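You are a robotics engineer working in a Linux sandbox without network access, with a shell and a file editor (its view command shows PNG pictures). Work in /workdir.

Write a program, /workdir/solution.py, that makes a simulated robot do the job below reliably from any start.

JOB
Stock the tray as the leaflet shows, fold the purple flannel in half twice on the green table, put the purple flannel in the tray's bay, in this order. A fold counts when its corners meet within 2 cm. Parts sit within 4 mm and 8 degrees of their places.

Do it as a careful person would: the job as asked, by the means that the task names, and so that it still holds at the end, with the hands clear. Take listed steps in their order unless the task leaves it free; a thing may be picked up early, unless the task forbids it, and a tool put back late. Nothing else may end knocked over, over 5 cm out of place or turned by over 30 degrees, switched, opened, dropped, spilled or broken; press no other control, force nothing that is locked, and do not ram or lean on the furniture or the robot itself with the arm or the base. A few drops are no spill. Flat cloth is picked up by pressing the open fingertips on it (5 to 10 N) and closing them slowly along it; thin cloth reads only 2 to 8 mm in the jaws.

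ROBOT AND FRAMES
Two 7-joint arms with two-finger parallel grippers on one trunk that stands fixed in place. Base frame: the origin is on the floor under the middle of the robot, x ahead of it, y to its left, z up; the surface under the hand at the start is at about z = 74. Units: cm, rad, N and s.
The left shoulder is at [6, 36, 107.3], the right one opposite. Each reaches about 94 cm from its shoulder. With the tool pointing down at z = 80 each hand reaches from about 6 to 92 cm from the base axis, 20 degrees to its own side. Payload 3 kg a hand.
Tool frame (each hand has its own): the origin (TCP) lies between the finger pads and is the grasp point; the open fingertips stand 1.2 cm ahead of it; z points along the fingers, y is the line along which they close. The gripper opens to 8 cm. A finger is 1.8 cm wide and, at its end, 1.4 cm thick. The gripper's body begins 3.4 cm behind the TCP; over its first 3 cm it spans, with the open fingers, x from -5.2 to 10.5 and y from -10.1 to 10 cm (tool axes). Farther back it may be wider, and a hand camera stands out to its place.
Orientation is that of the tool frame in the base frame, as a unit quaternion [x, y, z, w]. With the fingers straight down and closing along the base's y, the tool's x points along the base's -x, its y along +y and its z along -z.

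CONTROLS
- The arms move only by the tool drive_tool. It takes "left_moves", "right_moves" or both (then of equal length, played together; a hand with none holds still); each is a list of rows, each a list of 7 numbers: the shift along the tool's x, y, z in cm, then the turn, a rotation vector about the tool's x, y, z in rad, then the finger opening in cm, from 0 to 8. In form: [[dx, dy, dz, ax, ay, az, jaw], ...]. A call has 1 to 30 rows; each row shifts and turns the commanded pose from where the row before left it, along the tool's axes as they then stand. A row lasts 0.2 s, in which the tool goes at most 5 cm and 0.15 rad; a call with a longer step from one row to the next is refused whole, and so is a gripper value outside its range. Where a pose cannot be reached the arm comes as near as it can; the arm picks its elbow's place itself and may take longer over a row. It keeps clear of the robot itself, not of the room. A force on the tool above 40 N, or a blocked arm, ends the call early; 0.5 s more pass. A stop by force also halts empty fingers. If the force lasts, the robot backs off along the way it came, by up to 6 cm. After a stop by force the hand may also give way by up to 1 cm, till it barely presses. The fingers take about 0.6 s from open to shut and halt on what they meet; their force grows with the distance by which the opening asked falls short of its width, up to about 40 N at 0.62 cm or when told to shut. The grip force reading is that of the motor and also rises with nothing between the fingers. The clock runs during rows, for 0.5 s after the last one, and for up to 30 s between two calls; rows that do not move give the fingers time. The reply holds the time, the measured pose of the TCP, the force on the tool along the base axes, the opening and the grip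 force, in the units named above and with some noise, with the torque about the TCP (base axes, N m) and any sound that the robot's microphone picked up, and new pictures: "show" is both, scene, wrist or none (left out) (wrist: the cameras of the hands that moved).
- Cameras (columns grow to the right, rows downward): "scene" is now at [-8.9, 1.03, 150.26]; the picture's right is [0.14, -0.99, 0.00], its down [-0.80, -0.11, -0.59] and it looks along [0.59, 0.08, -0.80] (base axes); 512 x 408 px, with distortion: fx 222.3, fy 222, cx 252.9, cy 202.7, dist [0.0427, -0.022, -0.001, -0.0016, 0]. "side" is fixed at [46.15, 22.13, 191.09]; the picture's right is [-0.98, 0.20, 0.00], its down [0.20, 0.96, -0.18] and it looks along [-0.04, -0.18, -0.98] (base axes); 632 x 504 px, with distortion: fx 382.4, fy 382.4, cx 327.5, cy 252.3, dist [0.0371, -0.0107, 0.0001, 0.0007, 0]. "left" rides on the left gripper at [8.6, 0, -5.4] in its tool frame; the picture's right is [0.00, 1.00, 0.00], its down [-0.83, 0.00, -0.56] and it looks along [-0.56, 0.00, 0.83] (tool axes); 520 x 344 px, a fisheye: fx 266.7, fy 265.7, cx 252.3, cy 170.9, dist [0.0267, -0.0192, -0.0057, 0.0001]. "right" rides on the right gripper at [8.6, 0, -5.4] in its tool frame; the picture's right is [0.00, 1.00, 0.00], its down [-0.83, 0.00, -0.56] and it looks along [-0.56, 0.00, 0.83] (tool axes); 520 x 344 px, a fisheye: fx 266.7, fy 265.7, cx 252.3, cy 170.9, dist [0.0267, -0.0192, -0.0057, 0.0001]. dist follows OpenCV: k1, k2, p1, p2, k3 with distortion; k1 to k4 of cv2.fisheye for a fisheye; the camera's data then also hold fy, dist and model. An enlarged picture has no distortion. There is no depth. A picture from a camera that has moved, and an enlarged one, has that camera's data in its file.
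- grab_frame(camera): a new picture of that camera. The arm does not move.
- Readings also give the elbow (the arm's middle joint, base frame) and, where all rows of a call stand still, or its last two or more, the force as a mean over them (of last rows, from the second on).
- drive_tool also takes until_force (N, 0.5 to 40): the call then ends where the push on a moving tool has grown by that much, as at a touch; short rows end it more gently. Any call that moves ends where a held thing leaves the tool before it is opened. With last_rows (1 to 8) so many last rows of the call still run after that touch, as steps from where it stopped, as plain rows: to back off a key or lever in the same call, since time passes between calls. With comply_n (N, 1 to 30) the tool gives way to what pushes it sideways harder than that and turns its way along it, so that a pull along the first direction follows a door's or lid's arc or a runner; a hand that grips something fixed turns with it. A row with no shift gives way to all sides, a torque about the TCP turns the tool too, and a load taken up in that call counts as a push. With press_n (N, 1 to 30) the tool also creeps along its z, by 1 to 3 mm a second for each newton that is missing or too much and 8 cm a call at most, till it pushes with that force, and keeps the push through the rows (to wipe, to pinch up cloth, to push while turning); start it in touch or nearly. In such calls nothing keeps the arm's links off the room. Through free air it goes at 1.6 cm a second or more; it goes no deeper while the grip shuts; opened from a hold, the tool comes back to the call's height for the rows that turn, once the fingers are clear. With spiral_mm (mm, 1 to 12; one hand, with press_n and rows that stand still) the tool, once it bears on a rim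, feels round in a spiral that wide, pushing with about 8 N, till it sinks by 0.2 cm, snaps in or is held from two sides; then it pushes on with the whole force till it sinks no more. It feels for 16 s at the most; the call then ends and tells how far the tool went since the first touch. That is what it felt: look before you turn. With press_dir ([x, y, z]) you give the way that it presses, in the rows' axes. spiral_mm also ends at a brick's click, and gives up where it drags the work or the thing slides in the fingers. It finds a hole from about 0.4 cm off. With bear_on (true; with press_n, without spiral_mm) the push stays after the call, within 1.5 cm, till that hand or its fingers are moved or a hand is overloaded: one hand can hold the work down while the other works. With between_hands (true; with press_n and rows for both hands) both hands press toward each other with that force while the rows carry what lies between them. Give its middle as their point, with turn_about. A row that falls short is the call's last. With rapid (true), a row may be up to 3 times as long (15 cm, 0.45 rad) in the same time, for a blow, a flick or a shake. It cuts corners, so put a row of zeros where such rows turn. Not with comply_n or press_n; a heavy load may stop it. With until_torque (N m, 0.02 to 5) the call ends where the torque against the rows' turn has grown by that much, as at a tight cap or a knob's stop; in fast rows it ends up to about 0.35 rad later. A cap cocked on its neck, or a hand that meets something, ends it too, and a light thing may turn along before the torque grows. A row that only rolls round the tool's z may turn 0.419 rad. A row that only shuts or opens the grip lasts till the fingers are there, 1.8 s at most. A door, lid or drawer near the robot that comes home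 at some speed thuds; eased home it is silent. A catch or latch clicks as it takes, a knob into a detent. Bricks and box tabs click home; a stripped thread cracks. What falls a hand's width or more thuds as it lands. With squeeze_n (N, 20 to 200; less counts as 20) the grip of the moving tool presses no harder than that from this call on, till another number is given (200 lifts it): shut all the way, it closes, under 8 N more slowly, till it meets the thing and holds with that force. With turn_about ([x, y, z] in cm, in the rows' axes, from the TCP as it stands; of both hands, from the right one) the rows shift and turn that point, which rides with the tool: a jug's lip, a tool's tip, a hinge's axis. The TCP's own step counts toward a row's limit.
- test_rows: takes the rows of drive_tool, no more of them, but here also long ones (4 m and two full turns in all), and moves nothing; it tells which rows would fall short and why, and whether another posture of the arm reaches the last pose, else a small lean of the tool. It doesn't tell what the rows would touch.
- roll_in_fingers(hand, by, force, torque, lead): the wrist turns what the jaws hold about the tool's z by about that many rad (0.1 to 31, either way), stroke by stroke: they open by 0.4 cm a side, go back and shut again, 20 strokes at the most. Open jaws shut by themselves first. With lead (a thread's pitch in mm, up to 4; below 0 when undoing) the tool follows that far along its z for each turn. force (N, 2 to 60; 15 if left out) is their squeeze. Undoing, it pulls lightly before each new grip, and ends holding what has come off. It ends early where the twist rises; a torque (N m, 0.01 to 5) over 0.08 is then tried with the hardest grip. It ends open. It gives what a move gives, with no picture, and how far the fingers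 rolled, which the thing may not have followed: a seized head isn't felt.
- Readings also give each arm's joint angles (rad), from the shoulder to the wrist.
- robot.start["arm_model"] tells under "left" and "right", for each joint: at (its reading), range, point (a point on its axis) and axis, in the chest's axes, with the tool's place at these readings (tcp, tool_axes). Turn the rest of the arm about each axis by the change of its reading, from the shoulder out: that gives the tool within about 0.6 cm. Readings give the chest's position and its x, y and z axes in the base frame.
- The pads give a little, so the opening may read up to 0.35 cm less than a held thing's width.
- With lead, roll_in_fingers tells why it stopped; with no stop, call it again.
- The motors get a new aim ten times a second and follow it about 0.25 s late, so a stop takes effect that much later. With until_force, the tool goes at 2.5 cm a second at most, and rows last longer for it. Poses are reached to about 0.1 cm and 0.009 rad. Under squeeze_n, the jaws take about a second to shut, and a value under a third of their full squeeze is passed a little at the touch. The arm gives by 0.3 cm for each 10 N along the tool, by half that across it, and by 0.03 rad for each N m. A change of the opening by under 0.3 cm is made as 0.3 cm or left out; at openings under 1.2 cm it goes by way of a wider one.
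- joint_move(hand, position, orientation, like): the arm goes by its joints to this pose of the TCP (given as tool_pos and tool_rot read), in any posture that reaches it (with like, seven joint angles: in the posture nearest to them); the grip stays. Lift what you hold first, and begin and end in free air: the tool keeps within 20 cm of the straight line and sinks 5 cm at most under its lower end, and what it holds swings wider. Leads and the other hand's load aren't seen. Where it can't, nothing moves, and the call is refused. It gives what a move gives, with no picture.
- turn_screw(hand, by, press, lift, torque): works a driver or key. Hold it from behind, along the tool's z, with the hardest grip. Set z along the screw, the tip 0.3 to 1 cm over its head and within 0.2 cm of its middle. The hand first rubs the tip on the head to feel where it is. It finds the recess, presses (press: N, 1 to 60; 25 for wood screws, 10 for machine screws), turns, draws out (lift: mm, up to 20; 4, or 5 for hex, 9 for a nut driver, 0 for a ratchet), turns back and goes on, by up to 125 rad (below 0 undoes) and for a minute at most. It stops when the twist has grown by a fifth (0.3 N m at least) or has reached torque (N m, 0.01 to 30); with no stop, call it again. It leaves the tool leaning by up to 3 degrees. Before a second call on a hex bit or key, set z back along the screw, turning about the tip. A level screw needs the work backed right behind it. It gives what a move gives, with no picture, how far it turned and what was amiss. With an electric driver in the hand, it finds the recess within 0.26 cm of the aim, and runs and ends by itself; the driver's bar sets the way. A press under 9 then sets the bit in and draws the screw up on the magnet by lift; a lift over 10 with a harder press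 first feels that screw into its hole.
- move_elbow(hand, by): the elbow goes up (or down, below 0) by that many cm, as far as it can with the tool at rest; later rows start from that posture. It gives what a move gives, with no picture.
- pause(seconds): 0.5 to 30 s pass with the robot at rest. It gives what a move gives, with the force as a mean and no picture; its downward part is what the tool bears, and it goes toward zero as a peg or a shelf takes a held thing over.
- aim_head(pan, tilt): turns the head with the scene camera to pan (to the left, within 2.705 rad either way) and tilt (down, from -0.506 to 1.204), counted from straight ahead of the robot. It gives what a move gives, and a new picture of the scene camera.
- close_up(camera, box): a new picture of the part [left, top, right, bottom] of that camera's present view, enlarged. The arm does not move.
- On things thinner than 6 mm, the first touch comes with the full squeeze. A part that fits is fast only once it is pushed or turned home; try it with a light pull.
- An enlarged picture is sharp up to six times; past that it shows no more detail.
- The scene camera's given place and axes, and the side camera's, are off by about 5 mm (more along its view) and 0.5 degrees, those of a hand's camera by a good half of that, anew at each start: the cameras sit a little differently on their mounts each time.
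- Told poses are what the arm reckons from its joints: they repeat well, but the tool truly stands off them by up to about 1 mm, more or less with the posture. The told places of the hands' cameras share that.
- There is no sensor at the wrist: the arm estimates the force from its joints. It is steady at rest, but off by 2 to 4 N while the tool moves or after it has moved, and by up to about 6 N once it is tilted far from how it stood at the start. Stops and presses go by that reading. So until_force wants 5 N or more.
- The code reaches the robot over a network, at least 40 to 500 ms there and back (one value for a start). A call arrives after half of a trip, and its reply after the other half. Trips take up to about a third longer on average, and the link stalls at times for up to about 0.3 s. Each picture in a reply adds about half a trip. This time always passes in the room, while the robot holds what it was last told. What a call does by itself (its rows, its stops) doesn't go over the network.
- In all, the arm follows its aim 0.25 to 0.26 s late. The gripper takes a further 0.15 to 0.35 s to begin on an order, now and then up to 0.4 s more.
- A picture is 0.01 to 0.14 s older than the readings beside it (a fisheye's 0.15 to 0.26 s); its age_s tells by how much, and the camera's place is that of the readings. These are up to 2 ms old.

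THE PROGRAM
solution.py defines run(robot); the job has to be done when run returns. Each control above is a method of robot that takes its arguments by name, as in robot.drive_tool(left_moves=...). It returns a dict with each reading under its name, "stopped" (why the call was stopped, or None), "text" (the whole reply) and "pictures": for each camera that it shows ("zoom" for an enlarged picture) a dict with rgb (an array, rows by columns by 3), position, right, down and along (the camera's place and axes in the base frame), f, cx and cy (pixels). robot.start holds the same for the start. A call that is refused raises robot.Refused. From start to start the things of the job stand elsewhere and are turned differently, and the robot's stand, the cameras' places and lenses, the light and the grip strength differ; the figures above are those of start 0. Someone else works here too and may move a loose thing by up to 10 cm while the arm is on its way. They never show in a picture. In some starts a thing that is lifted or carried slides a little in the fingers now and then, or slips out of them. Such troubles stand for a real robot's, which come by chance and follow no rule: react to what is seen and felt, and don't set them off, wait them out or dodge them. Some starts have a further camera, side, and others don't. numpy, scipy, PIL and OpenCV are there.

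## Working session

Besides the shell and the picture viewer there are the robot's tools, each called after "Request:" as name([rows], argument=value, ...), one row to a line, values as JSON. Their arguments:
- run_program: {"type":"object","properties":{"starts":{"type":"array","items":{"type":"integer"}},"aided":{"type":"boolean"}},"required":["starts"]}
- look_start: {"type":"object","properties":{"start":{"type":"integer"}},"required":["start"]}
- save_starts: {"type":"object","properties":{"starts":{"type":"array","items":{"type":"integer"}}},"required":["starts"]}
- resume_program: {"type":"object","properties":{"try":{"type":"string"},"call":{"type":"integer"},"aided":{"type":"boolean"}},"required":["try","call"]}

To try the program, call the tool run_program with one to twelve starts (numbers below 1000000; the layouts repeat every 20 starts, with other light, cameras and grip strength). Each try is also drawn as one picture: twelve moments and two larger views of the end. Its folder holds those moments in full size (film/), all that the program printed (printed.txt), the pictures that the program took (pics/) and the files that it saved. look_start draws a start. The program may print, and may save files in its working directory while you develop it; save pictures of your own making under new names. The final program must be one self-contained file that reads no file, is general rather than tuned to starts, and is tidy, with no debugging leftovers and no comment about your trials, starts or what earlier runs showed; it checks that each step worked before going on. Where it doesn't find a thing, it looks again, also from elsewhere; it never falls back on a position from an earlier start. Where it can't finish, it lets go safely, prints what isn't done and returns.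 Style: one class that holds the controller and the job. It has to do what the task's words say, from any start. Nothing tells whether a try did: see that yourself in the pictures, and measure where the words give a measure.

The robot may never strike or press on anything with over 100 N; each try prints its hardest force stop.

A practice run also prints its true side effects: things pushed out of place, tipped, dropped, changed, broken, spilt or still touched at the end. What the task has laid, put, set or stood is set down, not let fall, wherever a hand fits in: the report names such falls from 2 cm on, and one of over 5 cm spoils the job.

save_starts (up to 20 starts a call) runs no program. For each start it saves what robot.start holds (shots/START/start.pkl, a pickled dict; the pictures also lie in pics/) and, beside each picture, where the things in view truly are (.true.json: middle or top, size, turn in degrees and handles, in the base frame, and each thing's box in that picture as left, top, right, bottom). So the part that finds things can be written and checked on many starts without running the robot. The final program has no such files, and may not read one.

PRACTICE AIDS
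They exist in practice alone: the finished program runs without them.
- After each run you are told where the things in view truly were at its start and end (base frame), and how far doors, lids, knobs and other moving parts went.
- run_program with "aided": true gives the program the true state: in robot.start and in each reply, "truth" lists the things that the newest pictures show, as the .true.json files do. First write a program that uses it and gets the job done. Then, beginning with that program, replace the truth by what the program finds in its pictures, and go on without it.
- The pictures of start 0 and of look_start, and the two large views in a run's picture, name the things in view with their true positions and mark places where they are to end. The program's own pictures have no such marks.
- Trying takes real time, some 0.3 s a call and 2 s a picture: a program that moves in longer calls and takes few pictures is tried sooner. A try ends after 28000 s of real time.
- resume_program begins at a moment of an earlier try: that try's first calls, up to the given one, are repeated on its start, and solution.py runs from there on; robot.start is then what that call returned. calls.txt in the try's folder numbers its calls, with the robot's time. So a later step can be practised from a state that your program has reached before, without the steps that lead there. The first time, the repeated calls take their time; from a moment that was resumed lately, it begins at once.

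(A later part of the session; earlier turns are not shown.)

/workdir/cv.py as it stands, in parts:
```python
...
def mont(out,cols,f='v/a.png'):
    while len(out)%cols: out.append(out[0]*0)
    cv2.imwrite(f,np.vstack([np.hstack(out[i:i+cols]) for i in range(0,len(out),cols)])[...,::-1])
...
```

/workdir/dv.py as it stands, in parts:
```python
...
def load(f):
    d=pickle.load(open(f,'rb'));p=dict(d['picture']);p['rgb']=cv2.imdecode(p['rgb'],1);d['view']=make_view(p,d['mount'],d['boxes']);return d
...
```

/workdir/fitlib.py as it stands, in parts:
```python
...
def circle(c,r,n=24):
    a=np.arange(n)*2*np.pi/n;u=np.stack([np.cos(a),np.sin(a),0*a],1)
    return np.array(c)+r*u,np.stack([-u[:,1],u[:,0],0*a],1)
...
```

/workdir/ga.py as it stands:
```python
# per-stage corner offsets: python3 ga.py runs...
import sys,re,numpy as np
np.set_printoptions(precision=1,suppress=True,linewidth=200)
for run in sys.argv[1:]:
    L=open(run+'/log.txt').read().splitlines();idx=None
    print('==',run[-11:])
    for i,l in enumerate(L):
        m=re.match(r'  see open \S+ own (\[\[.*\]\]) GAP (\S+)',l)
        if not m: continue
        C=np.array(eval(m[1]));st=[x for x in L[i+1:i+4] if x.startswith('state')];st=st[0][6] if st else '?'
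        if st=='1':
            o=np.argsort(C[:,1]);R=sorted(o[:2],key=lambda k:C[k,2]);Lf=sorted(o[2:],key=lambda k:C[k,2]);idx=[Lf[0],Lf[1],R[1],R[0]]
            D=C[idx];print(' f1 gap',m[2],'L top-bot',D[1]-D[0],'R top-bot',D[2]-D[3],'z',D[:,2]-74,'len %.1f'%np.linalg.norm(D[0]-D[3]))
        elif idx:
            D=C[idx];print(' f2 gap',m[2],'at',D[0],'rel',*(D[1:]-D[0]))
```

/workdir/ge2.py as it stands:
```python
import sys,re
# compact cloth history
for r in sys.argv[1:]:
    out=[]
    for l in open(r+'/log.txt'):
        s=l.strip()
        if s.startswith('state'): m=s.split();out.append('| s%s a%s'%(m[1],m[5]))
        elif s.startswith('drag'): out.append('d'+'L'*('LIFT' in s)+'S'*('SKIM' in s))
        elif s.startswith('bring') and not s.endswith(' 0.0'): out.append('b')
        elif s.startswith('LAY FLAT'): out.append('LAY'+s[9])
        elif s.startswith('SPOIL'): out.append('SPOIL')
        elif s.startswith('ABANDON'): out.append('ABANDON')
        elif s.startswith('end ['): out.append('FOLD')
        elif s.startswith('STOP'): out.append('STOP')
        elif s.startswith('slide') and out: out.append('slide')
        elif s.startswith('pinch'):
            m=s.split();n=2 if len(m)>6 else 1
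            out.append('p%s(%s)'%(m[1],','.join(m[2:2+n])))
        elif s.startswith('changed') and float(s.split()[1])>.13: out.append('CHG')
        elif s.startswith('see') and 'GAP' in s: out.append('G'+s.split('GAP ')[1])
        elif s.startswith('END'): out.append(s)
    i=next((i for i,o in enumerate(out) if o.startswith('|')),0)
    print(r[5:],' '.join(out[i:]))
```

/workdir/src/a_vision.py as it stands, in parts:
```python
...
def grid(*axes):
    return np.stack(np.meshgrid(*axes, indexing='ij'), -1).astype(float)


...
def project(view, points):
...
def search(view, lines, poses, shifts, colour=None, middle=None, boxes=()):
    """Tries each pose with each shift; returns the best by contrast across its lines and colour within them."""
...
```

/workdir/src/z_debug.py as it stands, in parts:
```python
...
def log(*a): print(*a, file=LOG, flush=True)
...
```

Request:
run_program(starts=[86,87,88,89,90,91,92,93,94,95,96,120], aided=true)

```text
start 86: the program ran to its end; ended at 2304 s after 1156 calls; force stops 6, the hardest at 51 N; side effects: none; picture: runs/035_start86/film.png
truly, at the start (base frame, cm): little green bottle middle [43.8, 15.7, 78.0], turned 133.0 degrees; little pink bottle middle [43.4, 50.2, 78.0], turned -17.0 degrees; little black bottle middle [45.4, 57.9, 78.0], turned 121.0 degrees; little yellow bottle middle [42.5, 38.5, 78.0], turned -16.0 degrees; blue tumbler middle [39.0, 27.2, 78.0], turned -111.0 degrees; soap dish middle [52.8, 7.6, 75.0], turned -112.0 degrees; guest soap middle [41.6, 1.8, 75.2], turned -120.0 degrees; purple flannel middle [54.8, -29.4, 75.6], its own corners [[49.4, -26.8, 74.3], [51.0, -42.8, 74.4], [57.0, -39.6, 74.3], [64.0, -19.9, 74.3]], 39% lying open; green table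 top [73.4, 5.0, 74.0], turned -90.0 degrees; tray's bay top [60.4, 24.9, 74.6], turned -90.0 degrees; welcome tray middle [60.4, 32.0, 75.4], turned -90.0 degrees
truly, at the end (base frame, cm): little green bottle middle [68.5, 47.0, 78.6], turned -88.0 degrees; little pink bottle middle [63.0, 47.0, 78.6], turned -92.0 degrees; little black bottle middle [45.4, 57.9, 78.0], turned 121.0 degrees; little yellow bottle middle [52.3, 46.9, 78.6], turned -92.0 degrees; blue tumbler middle [65.5, 39.9, 78.6], turned 131.0 degrees; soap dish middle [55.3, 18.4, 75.6], turned -174.0 degrees; guest soap middle [43.7, 13.8, 75.2], turned 158.0 degrees; purple flannel middle [60.4, 25.1, 76.5], its own corners [[52.3, 29.9, 74.9], [52.5, 30.1, 75.5], [52.7, 31.2, 75.3], [52.1, 29.9, 77.9]], 24% lying open; green table top [73.4, 5.0, 74.0], turned -90.0 degrees; tray's bay top [60.4, 24.6, 74.6], turned -90.0 degrees
Not in its place: the black bottle, the soap

start 87: the program ran to its end; ended at 578 s after 295 calls; force stops 0; side effects: none; picture: runs/035_start87/film.png
truly, at the start (base frame, cm): little green bottle middle [35.5, 39.3, 78.0], turned 28.0 degrees; little pink bottle middle [41.4, 25.4, 78.0], turned 18.0 degrees; little black bottle middle [40.9, 16.5, 78.0], turned -74.0 degrees; little yellow bottle middle [42.7, 30.8, 78.0], turned 151.0 degrees; blue tumbler middle [40.9, 8.7, 78.0], turned -91.0 degrees; soap dish middle [44.1, 39.2, 75.0], turned 12.0 degrees; guest soap middle [51.8, -0.3, 75.2], turned -179.0 degrees; purple flannel middle [57.9, -29.1, 75.8], its own corners [[55.1, -24.2, 74.3], [47.0, -37.5, 74.4], [53.2, -37.9, 77.8], [71.0, -26.7, 74.3]], 37% lying open; green table top [73.4, 0.0, 74.0],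 turned -90.0 degrees; tray's bay top [60.4, 19.8, 74.6], turned -90.0 degrees; welcome tray middle [60.4, 27.0, 75.4], turned -90.0 degrees
truly, at the end (base frame, cm): little green bottle middle [68.4, 42.1, 78.6], turned -90.0 degrees; little pink bottle middle [63.2, 42.1, 78.6], turned -92.0 degrees; little black bottle middle [57.8, 42.1, 78.6], turned -89.0 degrees; little yellow bottle middle [52.4, 42.2, 78.6], turned -87.0 degrees; blue tumbler middle [65.6, 35.2, 78.6], turned -58.0 degrees; soap dish middle [55.4, 35.1, 75.6], turned 91.0 degrees; guest soap middle [55.5, 35.3, 76.3], turned -89.0 degrees; purple flannel middle [60.4, 20.6, 76.1], its own corners [[53.0, 25.0, 75.1], [52.0, 25.7, 77.5], [52.2, 26.9, 76.0], [52.8, 26.7, 75.6]], 24% lying open; green table top [73.4, 0.0, 74.0], turned -90.0 degrees; tray's bay top [60.4, 19.8, 74.6], turned -90.0 degrees
The tray is stocked and holds the folded flannel.

start 88: the program ran to its end; ended at 1146 s after 527 calls; force stops 0; side effects: none; picture: runs/035_start88/film.png
truly, at the start (base frame, cm): little green bottle middle [46.2, 22.8, 78.0], turned -93.0 degrees; little pink bottle middle [41.4, 25.8, 78.0], turned -86.0 degrees; little black bottle middle [46.0, 35.7, 78.0], turned 0.0 degrees; little yellow bottle middle [43.6, 0.6, 78.0], turned -10.0 degrees; blue tumbler middle [41.8, 10.5, 78.0], turned -17.0 degrees; soap dish middle [45.1, -9.2, 75.0], turned -90.0 degrees; guest soap middle [50.9, -24.7, 75.2], turned -153.0 degrees; purple flannel middle [53.4, -37.8, 75.6], its own corners [[51.1, -32.6, 74.3], [41.1, -44.6, 74.4], [47.4, -44.0, 74.9], [66.2, -37.4, 74.4]], 37% lying open; green table top [73.4, -10.0, 74.0], turned -90.0 degrees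; tray's bay top [60.4, 9.8, 74.6], turned -90.0 degrees; welcome tray middle [60.4, 17.0, 75.4], turned -90.0 degrees; leaflet middle [91.5, 24.9, 87.3], turned -85.0 degrees
truly, at the end (base frame, cm): little green bottle middle [46.2, 22.8, 78.0], turned -93.0 degrees; little pink bottle middle [63.2, 32.1, 78.6], turned -92.0 degrees; little black bottle middle [57.8, 32.2, 78.6], turned -51.0 degrees; little yellow bottle middle [52.4, 32.1, 78.6], turned -92.0 degrees; blue tumbler middle [65.5, 25.1, 78.6], turned 105.0 degrees; soap dish middle [61.6, 9.5, 75.6], turned -24.0 degrees; guest soap middle [51.8, -16.5, 75.2], turned -93.0 degrees; purple flannel middle [59.4, 9.3, 77.0], its own corners [[53.4, 15.7, 74.9], [52.6, 16.0, 76.4], [53.0, 16.2, 75.9], [53.4, 16.6, 75.4]], 24% lying open; green table top [73.4, -10.0, 74.0], turned -90.0 degrees; tray's bay top [60.4, 9.8, 74.6], turned -90.0 degrees
Not in its place: the black bottle, the green bottle, the dish, the soap

start 89: the program ran to its end; ended at 626 s after 314 calls; force stops 0; side effects: none; picture: runs/035_start89/film.png
truly, at the start (base frame, cm): little green bottle middle [55.3, 47.6, 78.0], turned 177.0 degrees; little pink bottle middle [49.8, 19.7, 78.0], turned -100.0 degrees; little black bottle middle [45.7, 12.4, 78.0], turned -35.0 degrees; little yellow bottle middle [42.7, 39.4, 78.0], turned -11.0 degrees; blue tumbler middle [45.2, 30.8, 78.0], turned 169.0 degrees; soap dish middle [46.4, 1.0, 75.0], turned 106.0 degrees; guest soap middle [48.4, -9.3, 75.2], turned 105.0 degrees; purple flannel middle [62.0, -33.9, 75.8], its own corners [[58.8, -29.4, 74.3], [51.1, -43.1, 74.4], [58.0, -41.6, 77.9], [75.5, -30.3, 74.3]], 38% lying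 open; green table top [78.4, -5.0, 74.0], turned -90.0 degrees; tray's bay top [65.4, 14.8, 74.6], turned -90.0 degrees; welcome tray middle [65.4, 22.0, 75.4], turned -90.0 degrees
truly, at the end (base frame, cm): little green bottle middle [73.5, 37.1, 78.6], turned -88.0 degrees; little pink bottle middle [68.2, 37.1, 78.6], turned -92.0 degrees; little black bottle middle [62.8, 37.1, 78.6], turned -92.0 degrees; little yellow bottle middle [57.4, 37.1, 78.6], turned -92.0 degrees; blue tumbler middle [70.6, 30.2, 78.6], turned 179.0 degrees; soap dish middle [60.5, 30.2, 75.6], turned 90.0 degrees; guest soap middle [60.4, 30.2, 76.3], turned 89.0 degrees; purple flannel middle [65.2, 15.7, 76.0], its own corners [[58.2, 22.8, 74.9], [57.1, 20.5, 77.7], [57.8, 22.6, 76.0], [58.2, 22.8, 75.4]], 26% lying open; green table top [78.4, -5.0, 74.0], turned -90.0 degrees; tray's bay top [65.4, 14.8, 74.6], turned -90.0 degrees
The tray is stocked and holds the folded flannel.

start 90: the program ran to its end; ended at 816 s after 395 calls; force stops 0; side effects: none; picture: runs/035_start90/film.png
truly, at the start (base frame, cm): little green bottle middle [49.0, 60.7, 78.0], turned 80.0 degrees; little pink bottle middle [46.5, 55.6, 78.0], turned 176.0 degrees; little black bottle middle [42.5, 32.6, 78.0], turned -27.0 degrees; little yellow bottle middle [45.8, 42.8, 78.0], turned 30.0 degrees; blue tumbler middle [41.7, 23.0, 78.0], turned 93.0 degrees; soap dish middle [40.0, 11.6, 75.0], turned -92.0 degrees; guest soap middle [52.8, -13.4, 75.2], turned 47.0 degrees; purple flannel middle [62.4, -35.1, 75.8], its own corners [[58.3, -30.5, 74.3], [53.1, -46.1, 74.4], [62.0, -42.3, 75.1], [74.0, -28.7, 74.3]], 39% lying open; green table top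 [73.4, 0.0, 74.0], turned -90.0 degrees; tray's bay top [60.4, 19.9, 74.6], turned -90.0 degrees; welcome tray middle [60.4, 27.0, 75.4], turned -90.0 degrees
truly, at the end (base frame, cm): little green bottle middle [68.5, 42.2, 78.6], turned -88.0 degrees; little pink bottle middle [63.0, 42.2, 78.6], turned -91.0 degrees; little black bottle middle [57.7, 42.1, 78.6], turned -91.0 degrees; little yellow bottle middle [52.2, 42.2, 78.6], turned -91.0 degrees; blue tumbler middle [65.5, 35.2, 78.6], turned 124.0 degrees; soap dish middle [55.4, 35.3, 75.6], turned -90.0 degrees; guest soap middle [55.2, 35.1, 76.3], turned 92.0 degrees; purple flannel middle [59.7, 20.4, 76.2], its own corners [[51.5, 25.0, 76.8], [51.7, 27.0, 76.2], [52.2, 26.9, 75.1], [52.7, 26.0, 74.9]], 25% lying open; green table top [73.4, 0.0, 74.0], turned -90.0 degrees; tray's bay top [60.4, 19.9, 74.6], turned -90.0 degrees
The tray is stocked and holds the folded flannel.

start 91: the program ran to its end; ended at 613 s after 299 calls; force stops 0; side effects: none; picture: runs/035_start91/film.png
truly, at the start (base frame, cm): little green bottle middle [44.8, 22.7, 78.0], turned 7.0 degrees; little pink bottle middle [49.2, 13.5, 78.0], turned -25.0 degrees; little black bottle middle [60.4, 38.5, 78.0], turned 171.0 degrees; little yellow bottle middle [46.2, 43.0, 78.0], turned -2.0 degrees; blue tumbler middle [48.2, 2.9, 78.0], turned -83.0 degrees; soap dish middle [50.8, -16.4, 75.0], turned -113.0 degrees; guest soap middle [62.7, -13.5, 75.2], turned -11.0 degrees; purple flannel middle [62.2, -43.1, 75.7], its own corners [[59.9, -38.1, 74.3], [50.5, -51.3, 74.4], [57.7, -52.2, 74.8], [75.0, -40.9, 74.3]], 38% lying open; green table top [78.4, -10.0, 74.0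], turned -90.0 degrees; tray's bay top [65.4, 9.9, 74.6], turned -90.0 degrees; welcome tray middle [65.4, 17.0, 75.4], turned -90.0 degrees; leaflet middle [95.6, 12.0, 87.3], turned -91.0 degrees
truly, at the end (base frame, cm): little green bottle middle [73.6, 32.2, 78.6], turned -90.0 degrees; little pink bottle middle [68.1, 32.1, 78.6], turned -92.0 degrees; little black bottle middle [62.8, 32.2, 78.6], turned -88.0 degrees; little yellow bottle middle [57.2, 32.3, 78.6], turned -90.0 degrees; blue tumbler middle [70.5, 25.1, 78.6], turned -54.0 degrees; soap dish middle [60.5, 25.2, 75.6], turned -90.0 degrees; guest soap middle [60.6, 25.1, 76.3], turned 91.0 degrees; purple flannel middle [65.3, 10.6, 75.9], its own corners [[56.5, 15.0, 77.0], [57.2, 17.6, 76.0], [57.7, 16.5, 75.5], [57.7, 17.0, 74.9]], 26% lying open; green table top [78.4, -10.0, 74.0], turned -90.0 degrees; tray's bay top [65.4, 9.9, 74.6], turned -90.0 degrees
The tray is stocked and holds the folded flannel.

start 92: the program ran to its end; ended at 1273 s after 583 calls; force stops 0; side effects: none; picture: runs/035_start92/film.png
truly, at the start (base frame, cm): little green bottle middle [41.5, 38.8, 78.0], turned 155.0 degrees; little pink bottle middle [41.8, 9.8, 78.0], turned -150.0 degrees; little black bottle middle [40.8, 0.4, 78.0], turned 94.0 degrees; little yellow bottle middle [52.8, 40.6, 78.0], turned 172.0 degrees; blue tumbler middle [43.2, 20.5, 78.0], turned -122.0 degrees; soap dish middle [39.8, -13.9, 75.0], turned -149.0 degrees; guest soap middle [49.6, -14.4, 75.2], turned 79.0 degrees; purple flannel middle [65.1, -36.4, 75.7], its own corners [[60.9, -32.4, 74.3], [57.9, -48.5, 74.4], [63.8, -46.1, 74.9], [75.4, -30.3, 74.4]], 37% lying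 open; green table top [73.4, -10.0, 74.0], turned -90.0 degrees; tray's bay top [60.4, 9.9, 74.6], turned -90.0 degrees; welcome tray middle [60.4, 17.0, 75.4], turned -90.0 degrees; leaflet middle [87.5, 9.4, 87.3], turned -88.0 degrees
truly, at the end (base frame, cm): little green bottle middle [70.1, 29.2, 78.6], turned -81.0 degrees; little pink bottle middle [64.5, 29.4, 78.6], turned -102.0 degrees; little black bottle middle [59.3, 29.6, 78.6], turned -80.0 degrees; little yellow bottle middle [53.8, 29.8, 78.6], turned -103.0 degrees; blue tumbler middle [66.9, 22.3, 78.6], turned -155.0 degrees; soap dish middle [56.9, 22.7, 75.6], turned -92.0 degrees; guest soap middle [56.8, 23.0, 76.3], turned 88.0 degrees; purple flannel middle [61.2, 7.5, 76.0], its own corners [[52.8, 12.0, 75.1], [53.9, 12.6, 74.9], [52.8, 11.3, 76.9], [52.9, 14.3, 75.5]], 26% lying open; green table top [73.4, -10.0, 74.0], turned -90.0 degrees; tray's bay top [61.2, 7.1, 74.6], turned -92.0 degrees
The tray is stocked and holds the folded flannel.

start 93: the program ran to its end; ended at 755 s after 362 calls; force stops 0; side effects: none; picture: runs/035_start93/film.png
truly, at the start (base frame, cm): little green bottle middle [34.5, 20.2, 78.0], turned 48.0 degrees; little pink bottle middle [28.9, 37.5, 78.0], turned 54.0 degrees; little black bottle middle [33.5, 28.9, 78.0], turned 93.0 degrees; little yellow bottle middle [25.7, 12.7, 78.0], turned -107.0 degrees; blue tumbler middle [32.2, 12.6, 78.0], turned -75.0 degrees; soap dish middle [31.2, -0.2, 75.0], turned 92.0 degrees; guest soap middle [40.6, -8.3, 75.2], turned 162.0 degrees; purple flannel middle [49.8, -33.7, 75.6], its own corners [[46.5, -28.9, 74.3], [39.0, -42.8, 74.4], [45.6, -43.3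, 74.6], [63.2, -29.9, 74.3]], 40% lying open; green table top [63.4, -5.0, 74.0], turned -90.0 degrees; tray's bay top [50.4, 14.8, 74.6], turned -90.0 degrees; welcome tray middle [50.4, 22.0, 75.4], turned -90.0 degrees; leaflet middle [83.4, 26.3, 87.3], turned -95.0 degrees
truly, at the end (base frame, cm): little green bottle middle [58.5, 37.1, 78.6], turned -89.0 degrees; little pink bottle middle [53.2, 37.2, 78.6], turned -89.0 degrees; little black bottle middle [47.7, 37.1, 78.6], turned -89.0 degrees; little yellow bottle middle [42.4, 37.2, 78.6], turned -92.0 degrees; blue tumbler middle [55.6, 30.2, 78.6], turned -21.0 degrees; soap dish middle [45.5, 30.3, 75.6], turned 90.0 degrees; guest soap middle [45.4, 30.0, 76.3], turned -92.0 degrees; purple flannel middle [50.1, 15.3, 76.0], its own corners [[42.8, 22.7, 75.6], [42.0, 20.5, 77.5], [43.3, 21.6, 74.9], [42.7, 22.2, 75.3]], 26% lying open; green table top [63.4, -5.0, 74.0], turned -90.0 degrees; tray's bay top [50.4, 14.8, 74.6], turned -90.0 degrees
The tray is stocked and holds the folded flannel.

start 94: the program ran to its end; ended at 2961 s after 1285 calls; force stops 11, the hardest at 46 N; side effects: none; picture: runs/035_start94/film.png
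truly, at the start (base frame, cm): little green bottle middle [43.3, 39.1, 78.0], turned -157.0 degrees; little pink bottle middle [56.3, -18.3, 78.0], turned 91.0 degrees; little black bottle middle [44.4, 33.2, 78.0], turned -180.0 degrees; little yellow bottle middle [38.3, 26.5, 78.0], turned -133.0 degrees; blue tumbler middle [41.5, 18.6, 78.0], turned -94.0 degrees; soap dish middle [42.3, 6.9, 75.0], turned -64.0 degrees; guest soap middle [47.2, -19.7, 75.2], turned -180.0 degrees; purple flannel middle [57.8, -38.4, 75.7], its own corners [[55.1, -33.5, 74.3], [47.2, -46.8, 74.4], [53.1, -46.6, 76.2], [71.3, -35.2, 74.3]], 37% lying open; green table top [73.4, -10.0, 74.0], turned -90.0 degrees; tray's bay top [60.4, 9.8, 74.6], turned -90.0 degrees; welcome tray middle [60.4, 17.0, 75.4], turned -90.0 degrees
truly, at the end (base frame, cm): little green bottle middle [68.6, 32.2, 78.6], turned -89.0 degrees; little pink bottle middle [63.2, 32.3, 78.6], turned -89.0 degrees; little black bottle middle [57.8, 32.2, 78.6], turned -88.0 degrees; little yellow bottle middle [52.4, 32.1, 78.6], turned -91.0 degrees; blue tumbler middle [65.7, 25.2, 78.6], turned -124.0 degrees; soap dish middle [55.4, 25.2, 75.6], turned -91.0 degrees; guest soap middle [55.5, 25.3, 76.3], turned -89.0 degrees; purple flannel middle [53.7, -19.6, 75.4], its own corners [[48.2, -24.1, 74.3], [59.2, -15.3, 74.3], [65.8, -9.9, 74.3], [56.6, -29.7, 74.4]], 40% lying open; green table top [73.4, -10.0, 74.0], turned -90.0 degrees; tray's bay top [60.4, 9.8, 74.6], turned -90.0 degrees
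Not in its place: the folded flannel

start 95: the program ran to its end; ended at 590 s after 296 calls; force stops 0; side effects: none; picture: runs/035_start95/film.png
truly, at the start (base frame, cm): little green bottle middle [43.4, 38.5, 78.0], turned -68.0 degrees; little pink bottle middle [36.0, 20.3, 78.0], turned 125.0 degrees; little black bottle middle [35.2, -7.0, 78.0], turned 99.0 degrees; little yellow bottle middle [36.7, 42.7, 78.0], turned -166.0 degrees; blue tumbler middle [38.0, 7.5, 78.0], turned -135.0 degrees; soap dish middle [37.8, -34.0, 75.0], turned -170.0 degrees; guest soap middle [54.3, -12.7, 75.2], turned -31.0 degrees; purple flannel middle [50.9, -41.7, 75.7], its own corners [[48.4, -35.9, 74.3], [38.5, -48.8, 74.4], [45.2, -49.9, 74.9], [63.7, -41.3, 74.3]], 37% lying open; green table top [68.4, -15.0, 74.0], turned -90.0 degrees; tray's bay top [55.4, 4.9, 74.6], turned -90.0 degrees; welcome tray middle [55.4, 12.0, 75.4], turned -90.0 degrees
truly, at the end (base frame, cm): little green bottle middle [63.6, 27.2, 78.6], turned -90.0 degrees; little pink bottle middle [58.1, 27.2, 78.6], turned -89.0 degrees; little black bottle middle [52.7, 27.2, 78.6], turned -88.0 degrees; little yellow bottle middle [47.3, 27.2, 78.6], turned -89.0 degrees; blue tumbler middle [60.6, 20.2, 78.6], turned -107.0 degrees; soap dish middle [50.4, 20.3, 75.6], turned -91.0 degrees; guest soap middle [50.2, 20.2, 76.3], turned 92.0 degrees; purple flannel middle [55.3, 5.7, 76.0], its own corners [[47.8, 12.3, 75.4], [48.1, 12.3, 74.9], [47.0, 10.4, 77.6], [47.6, 12.8, 76.3]], 26% lying open; green table top [68.4, -15.0, 74.0], turned -90.0 degrees; tray's bay top [55.4, 4.8, 74.6], turned -90.0 degrees
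The tray is stocked and holds the folded flannel.

start 96: the program ran to its end; ended at 1281 s after 592 calls; force stops 0; side effects: none; picture: runs/035_start96/film.png
truly, at the start (base frame, cm): little green bottle middle [30.0, 39.3, 78.0], turned -135.0 degrees; little pink bottle middle [31.2, -9.8, 78.0], turned 179.0 degrees; little black bottle middle [41.2, 50.3, 78.0], turned -158.0 degrees; little yellow bottle middle [35.3, 28.2, 78.0], turned 110.0 degrees; blue tumbler middle [27.1, 27.5, 78.0], turned -51.0 degrees; soap dish middle [41.8, 2.5, 75.0], turned 158.0 degrees; guest soap middle [31.5, 1.5, 75.2], turned 69.0 degrees; purple flannel middle [49.6, -22.9, 75.6], its own corners [[47.2, -18.3, 74.3], [39.2, -31.8, 74.4], [44.4, -29.8, 75.4], [62.2, -19.4, 74.3]], 36% lying open; green table top [63.4, 0.0, 74.0], turned -90.0 degrees; tray's bay top [50.4, 19.9, 74.6], turned -90.0 degrees; welcome tray middle [50.4, 27.0, 75.4], turned -90.0 degrees; leaflet middle [79.8, 37.5, 87.3], turned -104.0 degrees
truly, at the end (base frame, cm): little green bottle middle [58.6, 42.2, 78.6], turned -91.0 degrees; little pink bottle middle [53.2, 42.3, 78.6], turned -89.0 degrees; little black bottle middle [47.7, 42.2, 78.6], turned -91.0 degrees; little yellow bottle middle [42.4, 42.2, 78.6], turned -91.0 degrees; blue tumbler middle [55.6, 35.1, 78.6], turned -25.0 degrees; soap dish middle [45.5, 35.2, 75.6], turned 90.0 degrees; guest soap middle [45.3, 35.2, 76.3], turned 91.0 degrees; purple flannel middle [50.4, 20.4, 76.2], its own corners [[43.8, 25.7, 74.9], [42.4, 25.0, 78.6], [42.5, 26.7, 76.7], [42.4, 26.4, 75.9]], 24% lying open; green table top [63.4, 0.0, 74.0], turned -90.0 degrees; tray's bay top [50.4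, 19.9, 74.6], turned -90.0 degrees
The tray is stocked and holds the folded flannel.

start 120: the program ran to its end; ended at 582 s after 294 calls; force stops 0; side effects: none; picture: runs/035_start120/film.png
truly, at the start (base frame, cm): little green bottle middle [38.7, 25.9, 78.0], turned 131.0 degrees; little pink bottle middle [53.0, -13.8, 78.0], turned 29.0 degrees; little black bottle middle [50.1, 39.7, 78.0], turned -39.0 degrees; little yellow bottle middle [46.9, -9.5, 78.0], turned 63.0 degrees; blue tumbler middle [36.1, 17.1, 78.0], turned -81.0 degrees; soap dish middle [35.9, 4.8, 75.0], turned 129.0 degrees; guest soap middle [40.2, -19.8, 75.2], turned 29.0 degrees; purple flannel middle [51.2, -33.7, 75.5], its own corners [[45.9, -31.4, 74.3], [48.0, -47.5, 74.4], [53.7, -43.0, 75.0], [59.5, -22.6, 74.3]], 39% lying open; green table top [68.4, -10.0, 74.0], turned -90.0 degrees; tray's bay top [55.4, 9.9, 74.6], turned -90.0 degrees; leaflet middle [77.8, 30.3, 87.3], turned -90.0 degrees; welcome tray middle [55.4, 17.0, 75.4], turned -90.0 degrees
truly, at the end (base frame, cm): little green bottle middle [63.6, 32.2, 78.6], turned -89.0 degrees; little pink bottle middle [58.2, 32.2, 78.6], turned -89.0 degrees; little black bottle middle [52.7, 32.2, 78.6], turned -90.0 degrees; little yellow bottle middle [47.4, 32.3, 78.6], turned -89.0 degrees; blue tumbler middle [60.7, 25.2, 78.6], turned -114.0 degrees; soap dish middle [50.5, 25.2, 75.6], turned 90.0 degrees; guest soap middle [50.6, 25.2, 76.3], turned 91.0 degrees; purple flannel middle [54.8, 10.3, 75.9], its own corners [[47.2, 17.7, 75.9], [47.8, 15.8, 77.6], [48.9, 17.5, 74.9], [48.0, 17.7, 75.3]], 26% lying open; green table top [68.4, -10.0, 74.0],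 turned -90.0 degrees; tray's bay top [55.4, 9.8, 74.6], turned -90.0 degrees
The tray is stocked and holds the folded flannel.
```

```bash
cd /workdir; python3 ge2.py runs/035_start* | sed 's/p1(0\.[0-9]*)/p/g; s/p1(0\.[0-9]*,0\.[0-9]*)/PP/g; s/| s0 //g' | cut -c1-1100; python3 ga.py runs/035_start* | cut -c1-130; grep -h elbow runs/035_start*/log.txt | head -8
```

```text
035_start120 a339 p d a705 b p d a849 PP LAYF a888 PP FOLD G0.42 | s1 a464 p2(0.99) FOLD G1.52 | s2 a240 p4(0.93) G1.22 | s2 a228 p4(1.23) G2.02 | s2 a242 END True 7 t 581.8
035_start86 a332 p d a693 b p d a819 PP LAYF a879 STOP STOP p1(3.38,3.24) ABANDON a874 STOP STOP p1(3.38,3.2) ABANDON a870 PP LAYT a874 p d a879 b p d a874 PP LAYF a871 PP LAYT a875 p d a879 b p d a864 PP LAYT a875 PP LAYT a876 p d a879 b p d a874 PP LAYF a858 PP LAYT a882 STOP STOP p1(3.92) d a591 b p d a646 PP LAYF a860 PP FOLD G1.04 | s1 a450 p2(0.68) FOLD G1.92 | s2 a237 p4(1.15) G1.43 | s2 a216 END True 5 t 2303.4
035_start87 a330 p d a494 b p d a498 PP LAYF a888 PP FOLD G0.91 | s1 a465 p2(0.89) FOLD G0.92 | s2 a243 p4(1.29) G2.06 | s2 a229 END True 7 t 578.2
035_start88 a331 p d a549 b p d a540 PP LAYF a848 PP FOLD G1.04 | s1 a454 p2(0.86) FOLD G0.57 | s2 a234 p4(1.2) G1.00 | s2 a228 END True 3 t 1145.4
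035_start89 a326 p d a531 b p d a592 p d a727 b p d a723 PP LAYF a861 PP FOLD G0.85 | s1 a444 p2(0.96) FOLD G1.33 | s2 a233 p4(0.96) G1.71 | s2 a228 p4(1.32) G2.55 | s2 a240 END True 7 t 626.0
035_start90 a335 p d a686 p d a655 PP LAYF a842 PP FOLD G0.85 | s1 a453 p2(1.02) FOLD G1.30 | s2 a236 p4(1.31) G2.02 | s2 a230 END True 7 t 814.9
035_start91 a327 p d a487 b p a477 p d a697 PP LAYF a669 PP FOLD G0.86 | s1 a446 p2(1.09) FOLD G1.53 | s2 a236 p4(1.43) G2.69 | s2 a243 END True 7 t 612.2
035_start92 a327 p d a561 b p d a591 PP LAYF a889 PP FOLD G0.76 | s1 a464 p2(1.2) FOLD G1.22 | s2 a240 p4(1.27) G19.10 | s2 a289 CHG a290 p1(1.07) dLS a441 b p d a434 p d a898 b p d a898 PP FOLD G1.22 | s1 a464 p2(0.83) FOLD G0.92 | s2 a236 p4(1.2) G10.97 | s2 a242 a241 p1(1.07) dLS a263 a265 p d a360 p d a367 p d a361 p dLS a458 p d a465 p d a494 b p d a532 PP LAYF a725 PP FOLD G0.86 | s1 a469 p2(0.73) FOLD G2.02 | s2 a244 p4(1.2) G3.01 | s2 a240 slide G3.00 | s2 a241 END True 7 t 1272.7
035_start93 a344 p d a539 b p d a567 PP LAYF a856 b p d a703 PP LAYF a875 PP FOLD G0.64 | s1 a452 p2(1.09) FOLD G1.53 | s2 a236 p4(1.25) G2.34 | s2 a246 END True 7 t 754.1
035_start94 a321 p d a360 p d a258 p dLS a239 p dLS a215 p d a188 p d a230 p a230 p a231 p d a228 p d a234 p dLS a203 p dLS STOP a220 p d a247 p d a284 p dLS a247 p1(1.01) dLS a300 p d a406 a408 p d a412 p dLS a242 p dLS a215 p d a219 STOP p1(1.1) d a228 p dLS a240 p dLS a175 STOP p a181 p d a191 p a189 p a188 p d a199 p d a202 a197 p a197 p d a203 p d a233 p a232 p dLS a307 p d a300 p d a450 PP a451 p d a402 a403 p a406 p d a444 p d a390 p dLS a226 p dLS a207 p d a217 p d a227 p a227 p a228 p d a254 p d a261 p dLS a214 p dLS a207 p d a217 p d a241 p dLS a233 p dLS a319 p d a367 p d a327 p d a319 p dLS a320 p dLS a286 p a288 p d a278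 p a275 p dLS STOP a163 p d a166 p d a201 p a196 p dLS a202 p d a217 p d a218 p a215 p a216 p d a247 STOP p a240 p dLS a295 p d a297 p d a319 p a320 p dLS STOP a148 a149 STOP STOP p1(2.81) d a155 p dLS STOP a187 p dLS a281 p d a321 p d a312 p dLS a314 p dLS STOP a204 p d a221 p d STOP a220 p dLS a164 p a165 STOP p d a167 p d a165 p dLS a263 p d a277 p d END False 7 t 2961.0
035_start95 a333 p d a565 b p d a581 PP LAYF a887 p d a887 b p d a883 PP FOLD G0.63 | s1 a454 p2(1.09) FOLD G1.12 | s2 a238 p4(1.34) G2.47 | s2 a240 END True 7 t 589.4
035_start96 a321 p d a558 b p d a577 PP LAYF a898 PP LAYF a905 PP FOLD G1.08 | s1 a463 p2(0.88) FOLD G1.30 | s2 a241 p4(1.15) G1.66 | s2 a217 p a227 p a229 p d a286 p d a281 p d a289 p dLS a386 p d a386 p d a395 p dLS a434 p dLS a378 p d a378 p a386 p a385 p dLS a379 p d a400 p d a419 PP LAYF a589 PP LAYF a900 PP FOLD G0.90 | s1 a464 p2(0.94) FOLD G1.14 | s2 a236 p4(1.08) G1.70 | s2 a220 END True 7 t 1280.7
== 35_start120
 f1 gap 0.42 L top-bot [ 0.3 -0.1  0.5] R top-bot [-0.3  0.3  0.5] z [0.6 1.1 0.8 0.3] len 29.4
 f2 gap 1.52 at [38.  -7.1 74.3] rel [0.2 0.  0.5] [-0.1  0.6  2.1] [ 0.5 -0.8  3. ]
 f2 gap 1.22 at [37.9 -8.7 74.6] rel [-0.2 -0.5  0.4] [-0.8  0.2  1.1] [-0.1 -0.8  2.5]
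 f2 gap 2.02 at [48.9 17.5 74.9] rel [-0.9  0.2  0.4] [-1.7  0.2  1. ] [-1.1 -1.7  2.7]
== 035_start86
 f1 gap 1.04 L top-bot [ 0.7 -0.4  1.9] R top-bot [ 1.  -0.3  1. ] z [0.3 2.2 1.3 0.3] len 29.1
 f2 gap 1.92 at [39.8  5.7 74.3] rel [ 0.4 -0.3  0.9] [0.6 0.8 1.5] [ 0.3 -1.1  2.8]
 f2 gap 1.43 at [52.3 29.9 74.9] rel [0.2 0.2 0.6] [0.4 1.3 0.4] [-0.2  0.   3. ]
== 035_start87
 f1 gap 0.91 L top-bot [ 0.6 -0.1  0.6] R top-bot [-0.1  0.9  1.9] z [0.3 0.9 2.2 0.3] len 29.7
 f2 gap 0.92 at [39.4  4.7 74.3] rel [0.2 0.  0.5] [0.  0.8 0.9] [ 0.2 -0.1  2. ]
 f2 gap 2.06 at [53.  25.  75.1] rel [-0.2  1.7  0.5] [-0.8  1.9  0.9] [-1.   0.7  2.4]
== 035_start88
 f1 gap 1.04 L top-bot [ 0.7 -0.2  0.6] R top-bot [0.3 1.  1.7] z [0.3 0.9 2.2 0.5] len 29.8
 f2 gap 0.57 at [38.3 -4.6 74.3] rel [ 0.4 -0.1  0.5] [ 0.1 -0.1  1.1] [ 0.  -0.5  2. ]
 f2 gap 1.00 at [53.4 15.7 74.9] rel [0.  0.9 0.5] [-0.4  0.5  1. ] [-0.8  0.3  1.5]
== 035_start89
 f1 gap 0.85 L top-bot [ 0.5 -0.3  0.5] R top-bot [0.3 0.8 2.1] z [0.5 1.  2.4 0.3] len 29.7
 f2 gap 1.33 at [44.5 -1.9 74.3] rel [ 0.2 -0.2  0.5] [0.4 0.5 1. ] [ 0.1 -0.8  2.7]
 f2 gap 1.71 at [45.  -2.7 74.4] rel [-0.1 -0.7  0.5] [-0.2 -0.6  1.1] [-0.6 -1.6  3. ]
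 f2 gap 2.55 at [58.2 22.8 74.9] rel [0.  0.  0.5] [-0.4 -0.2  1.1] [-1.1 -2.3  2.8]
== 035_start90
 f1 gap 0.85 L top-bot [-0.3  0.3  1.4] R top-bot [0.3 0.8 0.5] z [0.3 1.7 0.8 0.3] len 29.5
 f2 gap 1.30 at [38.7  3.  74.3] rel [-0.4  0.3  0.6] [-0.1  0.1  2.4] [-0.4 -1.   2.4]
 f2 gap 2.02 at [52.7 26.  74.9] rel [-0.5  0.9  0.2] [-1.   1.   1.3] [-1.2 -1.   1.9]
== 035_start91
 f1 gap 0.86 L top-bot [ 0.7 -0.5  1.6] R top-bot [0.6 0.4 0.5] z [0.3 1.9 0.8 0.3] len 29.7
 f2 gap 1.53 at [45.7 -6.6 74.3] rel [ 0.5 -0.3  0.6] [0.6 1.1 2.2] [-0.2 -0.2  2.2]
 f2 gap 2.69 at [57.7 17.  74.9] rel [ 0.  -0.5  0.6] [-0.5  0.6  1.1] [-1.2 -2.   2.1]
== 035_start92
 f1 gap 0.76 L top-bot [ 0.4 -0.2  0.6] R top-bot [0.3 0.7 1.8] z [0.3 0.9 2.3 0.5] len 29.5
 f2 gap 1.22 at [39.9 -5.6 74.3] rel [0.3 0.  0.5] [0.2 0.4 1.1] [ 0.  -0.8  2.3]
 f2 gap 19.10 at [53.9 -1.  77.2] rel [ 0.  19.1 -2.3] [-1.1 18.7 -1.8] [-1.7 16.9 -0.3]
 f1 gap 1.22 L top-bot [0.9 0.6 0. ] R top-bot [-0.7  1.   0.2] z [0.3 0.3 1.3 1.1] len 29.4
 f2 gap 0.92 at [39.3 -5.1 74.3] rel [0.6 0.7 0. ] [0.  0.1 1.3] [0.4 0.1 1.8]
 f2 gap 10.97 at [55.   4.7 74.9] rel [-1.2 10.9  0.1] [-1.9  9.6  0.6] [-1.7  8.9  1.7]
 f1 gap 0.86 L top-bot [-0.5 -0.7  0.1] R top-bot [0.1 0.1 0.6] z [1.4 1.5 0.9 0.3] len 29.6
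 f2 gap 2.02 at [ 39.6 -11.7  74.8] rel [-0.6 -0.9  0.1] [0.  0.6 1.8] [ 0.3 -1.4  1.8]
 f2 gap 3.01 at [54.  12.6 74.9] rel [-1.1 -0.7  0.3] [-1.   1.7  0.5] [-0.7 -1.3  2.2]
 f2 gap 3.00 at [53.9 12.6 74.9] rel [-1.1 -0.6  0.2] [-1.   1.7  0.6] [-1.1 -1.3  2. ]
== 035_start93
 f1 gap 0.64 L top-bot [-0.2  0.1  0.5] R top-bot [0.4 0.5 1.6] z [0.3 0.8 1.9 0.3] len 29.3
 f2 gap 1.53 at [37.7 -1.2 74.3] rel [-0.4  0.2  0.5] [-0.3  1.   0.9] [-0.6 -0.5  2.6]
 f2 gap 2.34 at [43.3 21.6 74.9] rel [-0.6  0.6  0.4] [-0.5  1.1  0.7] [-1.3 -1.1  2.6]
== 035_start94
== 035_start95
 f1 gap 0.63 L top-bot [0.5 0.  0.6] R top-bot [-0.2  0.6  0.6] z [0.3 0.9 0.9 0.3] len 29.4
 f2 gap 1.12 at [ 36.8 -13.   74.3] rel [0.3 0.  0.5] [0.3 0.4 2.3] [ 0.1 -0.7  2.4]
 f2 gap 2.47 at [48.1 12.3 74.9] rel [-0.3  0.   0.5] [-0.5  0.5  1.4] [-1.1 -1.9  2.7]
== 035_start96
 f1 gap 1.08 L top-bot [ 0.6 -0.1  0.8] R top-bot [0.4 1.  1.8] z [0.5 1.3 2.5 0.7] len 29.5
 f2 gap 1.30 at [37.1  2.2 74.3] rel [0.4 0.  0.5] [0.4 0.9 1.2] [-0.1 -0.3  1.8]
 f2 gap 1.66 at [43.1 26.2 75.1] rel [0.1 0.1 0.6] [0.2 0.5 1.1] [-0.7 -0.9  2.1]
 f1 gap 0.90 L top-bot [0.5 0.2 0.5] R top-bot [0.  0.9 1.8] z [0.3 0.8 2.1 0.3] len 29.5
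 f2 gap 1.14 at [37.3  3.4 74.3] rel [0.4 0.4 0.4] [0.3 1.1 0.8] [0.6 0.  2.9]
 f2 gap 1.70 at [43.8 25.7 74.9] rel [-1.4  0.7  1. ] [-1.3  1.   1.8] [-1.4 -0.7  3.7]
  elbow left [1.7, -0.602, -1.852, 2.079, -0.702, 1.002, -0.297] [16.4, 54.6, 131.99] [2.34, -0.232, -2.576, 2.117, -0.164, 0.833, -0.653] [18.9, 43.0, 136.49]
  elbow right [-0.501, -0.131, 0.789, 1.838, 0.065, 1.78, -0.073] [10.21, -31.6, 139.41] [-0.501, -0.131, 0.789, 1.838, 0.065, 1.78, -0.073] [10.21, -31.6, 139.41]
  elbow right [-1.18, -0.812, 1.244, 2.093, 0.56, 1.749, -0.585] [5.2, -13.49, 130.98] [-0.367, -0.201, 0.696, 2.133, 0.099, 1.546, -0.103] [7.8, -31.0, 139.52]
  elbow left [-2.241, -0.524, 1.913, 2.089, 0.614, 0.955, -1.187] [23.42, 26.6, 133.29] [-2.517, -0.311, 2.234, 2.112, 0.321, 0.857, -0.993] [21.5, 32.81, 135.78]
  elbow right [-0.515, 0.101, 0.894, 1.684, -0.07, 1.606, 0.054] [16.39, -34.5, 138.2] [-0.515, 0.101, 0.894, 1.684, -0.07, 1.606, 0.054] [16.39, -34.5, 138.2]
  elbow right [0.058, 0.419, 0.668, 1.258, -0.206, 1.932, 0.148] [24.51, -29.79, 133.5] [0.311, 0.365, 0.318, 1.264, -0.094, 1.916, 0.068] [22.9, -27.91, 134.0]
  elbow right [-0.41, 0.218, 0.81, 1.559, -0.14, 1.641, 0.103] [19.8, -35.5, 136.89] [-0.41, 0.218, 0.81, 1.559, -0.14, 1.641, 0.103] [19.8, -35.5, 136.89]
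  elbow left [0.326, 0.227, -0.592, 2.129, 0.175, 0.827, -0.894] [20.51, 35.91, 136.52] [0.326, 0.227, -0.592, 2.129, 0.175, 0.827, -0.894] [20.51, 35.91, 136.52]
```

```bash
cd /workdir; cat cv.py; ls runs/035_start89/pics | tail -12; ls runs/035_start89/film; grep -n "" runs/035_start89/log.txt | tail -32 | cut -c1-170
```

```text
from dv import *
def show_cloth(v,C=None,size=50,px=9,centre=None,marks=()):
    o=flannel_outline(v)
    c=centre if centre is not None else o.middle if o is not None else v.eye[:2]
    xs=c[0]-span(size/2,1/px);ys=c[1]-span(size/2,1/px);P=project(v,at(grid(xs,ys),74.3));im=(sample(v.rgb,P)*in_picture(v,P)[...,None]).astype(np.uint8)
    im=np.uint8(255*(im/255.)**.7)
    q=lambda p:(int((ys[0]-p[1])*px),int((xs[0]-p[0])*px))
    if o is not None:
        for p,s in zip(o.points[::2],o.seen[::2]): im[np.clip(q(p)[1],0,len(im)-1),np.clip(q(p)[0],0,len(im)-1)]=(255,255,0) if s else (0,0,255)
        K=outline_corners(o)
        for k in K: cv2.line(im,q(k.tip),q(k.tip+3*k.inward),(255,0,0),1);cv2.putText(im,'%.1f'%k.flaw,q(k.tip-2.5*k.inward+(0,1.5)),0,.45,(200,0,0),1)
        for a,b in flannel_edges(o,K): cv2.line(im,q(a.tip),q(b.tip),(0,255,255),1)
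    if C is not None:
        for i,p in enumerate(C): cv2.circle(im,q(p),3,(0,255,0),1);cv2.putText(im,str(i),q(np.array(p[:2])+(-.3,-.6)),0,.4,(0,255,0),1)
    for p in marks: cv2.drawMarker(im,q(p),(255,128,0),0,8)
    return im
def mont(out,cols,f='v/a.png'):
    while len(out)%cols: out.append(out[0]*0)
    cv2.imwrite(f,np.vstack([np.hstack(out[i:i+cols]) for i in range(0,len(out),cols)])[...,::-1])
if __name__=='__main__':
    # python3 cv.py regex cols size run...
    out=[];size=int(sys.argv[3]);cols=int(sys.argv[2])
    for run in sys.argv[4:]:
        L=open(run+'/log.txt','rb').read()
        for f in sorted(glob.glob(run+'/d*.pkl')):
            d=pickle.load(open(f,'rb'));line=L[:d['line']].decode().splitlines()[-1]
            if d['name']=='cloth' and re.search(sys.argv[1],line+' '+f[-8:]) and len(out)<24:
                d=load(f);t=d['truth'].get('purple flannel');im=show_cloth(d['view'],t and t['own_corners'],size,1500//cols/size,d.get('centre'),d.get('marks',()))
                cv2.putText(im,run.split('start')[-1]+' '+f[-7:-4]+line[:22],(3,14),0,.45,(0,0,0),1);out.append(im)
    mont(out,cols)
341_left.json
341_left.png
344_left.json
344_left.png
346_left.json
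346_left.png
355_left.json
355_left.png
357_left.json
357_left.png
360_scene.json
360_scene.png
00_0s.png
01_31s.png
02_55s.png
03_92s.png
04_133s.png
05_188s.png
06_266s.png
07_317s.png
08_421s.png
09_499s.png
10_592s.png
11_626s.png
239:  tray 1.00 E[0.13 0.02 0.  ] y0 t0/0
240:  hover open 0.26 own [[45.0, -2.7, 74.4], [44.4, -4.3, 77.4], [44.8, -3.3, 75.5], [44.9, -3.4, 74.9]]
241:    joints left [0.972, 0.419, -0.188, 2.178, 0.518, 0.442, 0.407]
242:    changed 0.01
243:    press 4.3 z2.19
244:    pinch 4 1.32 7.5 z2.20
245:  see open 0.26 own [[58.2, 22.8, 74.9], [57.1, 20.5, 77.7], [57.8, 22.6, 76.0], [58.2, 22.8, 75.4]] GAP 2.55
246:state 2 t 618.0 area 240 [15.88 16.48] fill 0.92 [0. 0.]
247:  tray 0.89 E[0.19 0.02 0.  ] y0 t0/0
248:  sight tumbler 0.93 E[ 0.07 -0.07  0.  ] y0 t0/0
249:  check [-0.09 -0.    0.  ] turn 0.0 doubt 0
250:  sight green 0.85 E[ 0.09 -0.01  0.  ] y14 t0/0
251:  check [0.05 0.06 0.  ] turn 0.0 doubt 0
252:  sight soap 0.96 E[ 0.07 -0.02  0.  ] y-0 t0/0
253:  check [-0.09  0.06  0.  ] turn -1.3 doubt 0
254:  sight black 0.81 E[ 0.09 -0.05  0.  ] y2 t0/0
255:  check [-0.06  0.06  0.  ] turn -0.0 doubt 0
256:  sight yellow 0.82 E[ 0.08 -0.08  0.  ] y2 t0/0
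257:  check [-0.05  0.07  0.  ] turn -0.0 doubt 0
258:  sight pink 0.92 E[ 0.03 -0.02  0.  ] y27 t0/0
259:  check [0.   0.05 0.  ] turn 0.0 doubt 0
260:  sight dish 0.80 E[ 0.07 -0.1   0.  ] y-0 t0/0
261:  check [ 0.01 -0.02  0.  ] turn -0.5 doubt 0
262:  end open 0.26 own [[58.2, 22.8, 74.9], [57.1, 20.5, 77.7], [57.8, 22.6, 76.0], [58.2, 22.8, 75.4]]
263:FINAL yellow [-0.1  0.   0. ] yaw -2.0 tilt 0
264:FINAL black [-0.1 -0.   0. ] yaw -2.0 tilt 0
265:FINAL pink [-0.1  0.   0. ] yaw -2.0 tilt 0
266:FINAL green [ 0. -0.  0.] yaw 2.0 tilt 0
267:FINAL tumbler [-0.   0.1  0. ] yaw 269.0 tilt 0
268:FINAL dish [0.1  0.08 0.  ] yaw 180.0 tilt 0
269:FINAL soap [-0.    0.08 -0.  ] yaw 179.0 tilt 0
270:END True 7 t 626.0
```

```bash
cd /workdir; cat > gi.py <<'E'
# crops round the packet in the dumps that match: python3 gi.py regex cols last runs...
from dv import *
from cv import mont
out=[];cols=int(sys.argv[2]);last=int(sys.argv[3]);S=1500//cols
for run in sys.argv[4:]:
    L=open(run+'/log.txt','rb').read();F=[]
    for f in sorted(glob.glob(run+'/d*.pkl')):
        d=pickle.load(open(f,'rb'));line=L[:d['line']].decode().splitlines()[-1]
        if re.search(sys.argv[1],line): F.append((f,line))
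    for f,line in F[-last:]:
        d=load(f);v=d['view'];t=d['truth']['purple flannel'];C=np.array(t['own_corners'])
        P=project(v,np.array(t['centre'])+grid((-9,9),(-9,9),(0,)).reshape(-1,3));c=(P.min(0)+P.max(0))/2;h=np.ptp(P,axis=0).max()/2
        M=np.array([[S/2/h,0,S/2-c[0]*S/2/h],[0,S/2/h,S/2-c[1]*S/2/h]]);im=cv2.warpAffine(v.rgb,M,(S,S),flags=cv2.INTER_CUBIC)
        im=np.uint8(255*np.clip(im/np.percentile(im,90),0,1)**.8)
        for p in project(v,C)@M[:,:2].T+M[:,2]: cv2.circle(im,tuple(int(x) for x in p),3,(0,255,0),1)
        cv2.putText(im,run.split('start')[-1]+' '+f[-7:-4]+line[:8],(3,14),0,.45,(255,255,0),1);out.append(im)
mont(out,cols)
E
python3 gi.py '^  (hover|tray|end)' 4 4 runs/035_start89 runs/035_start91 runs/035_start95
```

```text
(no output)
```

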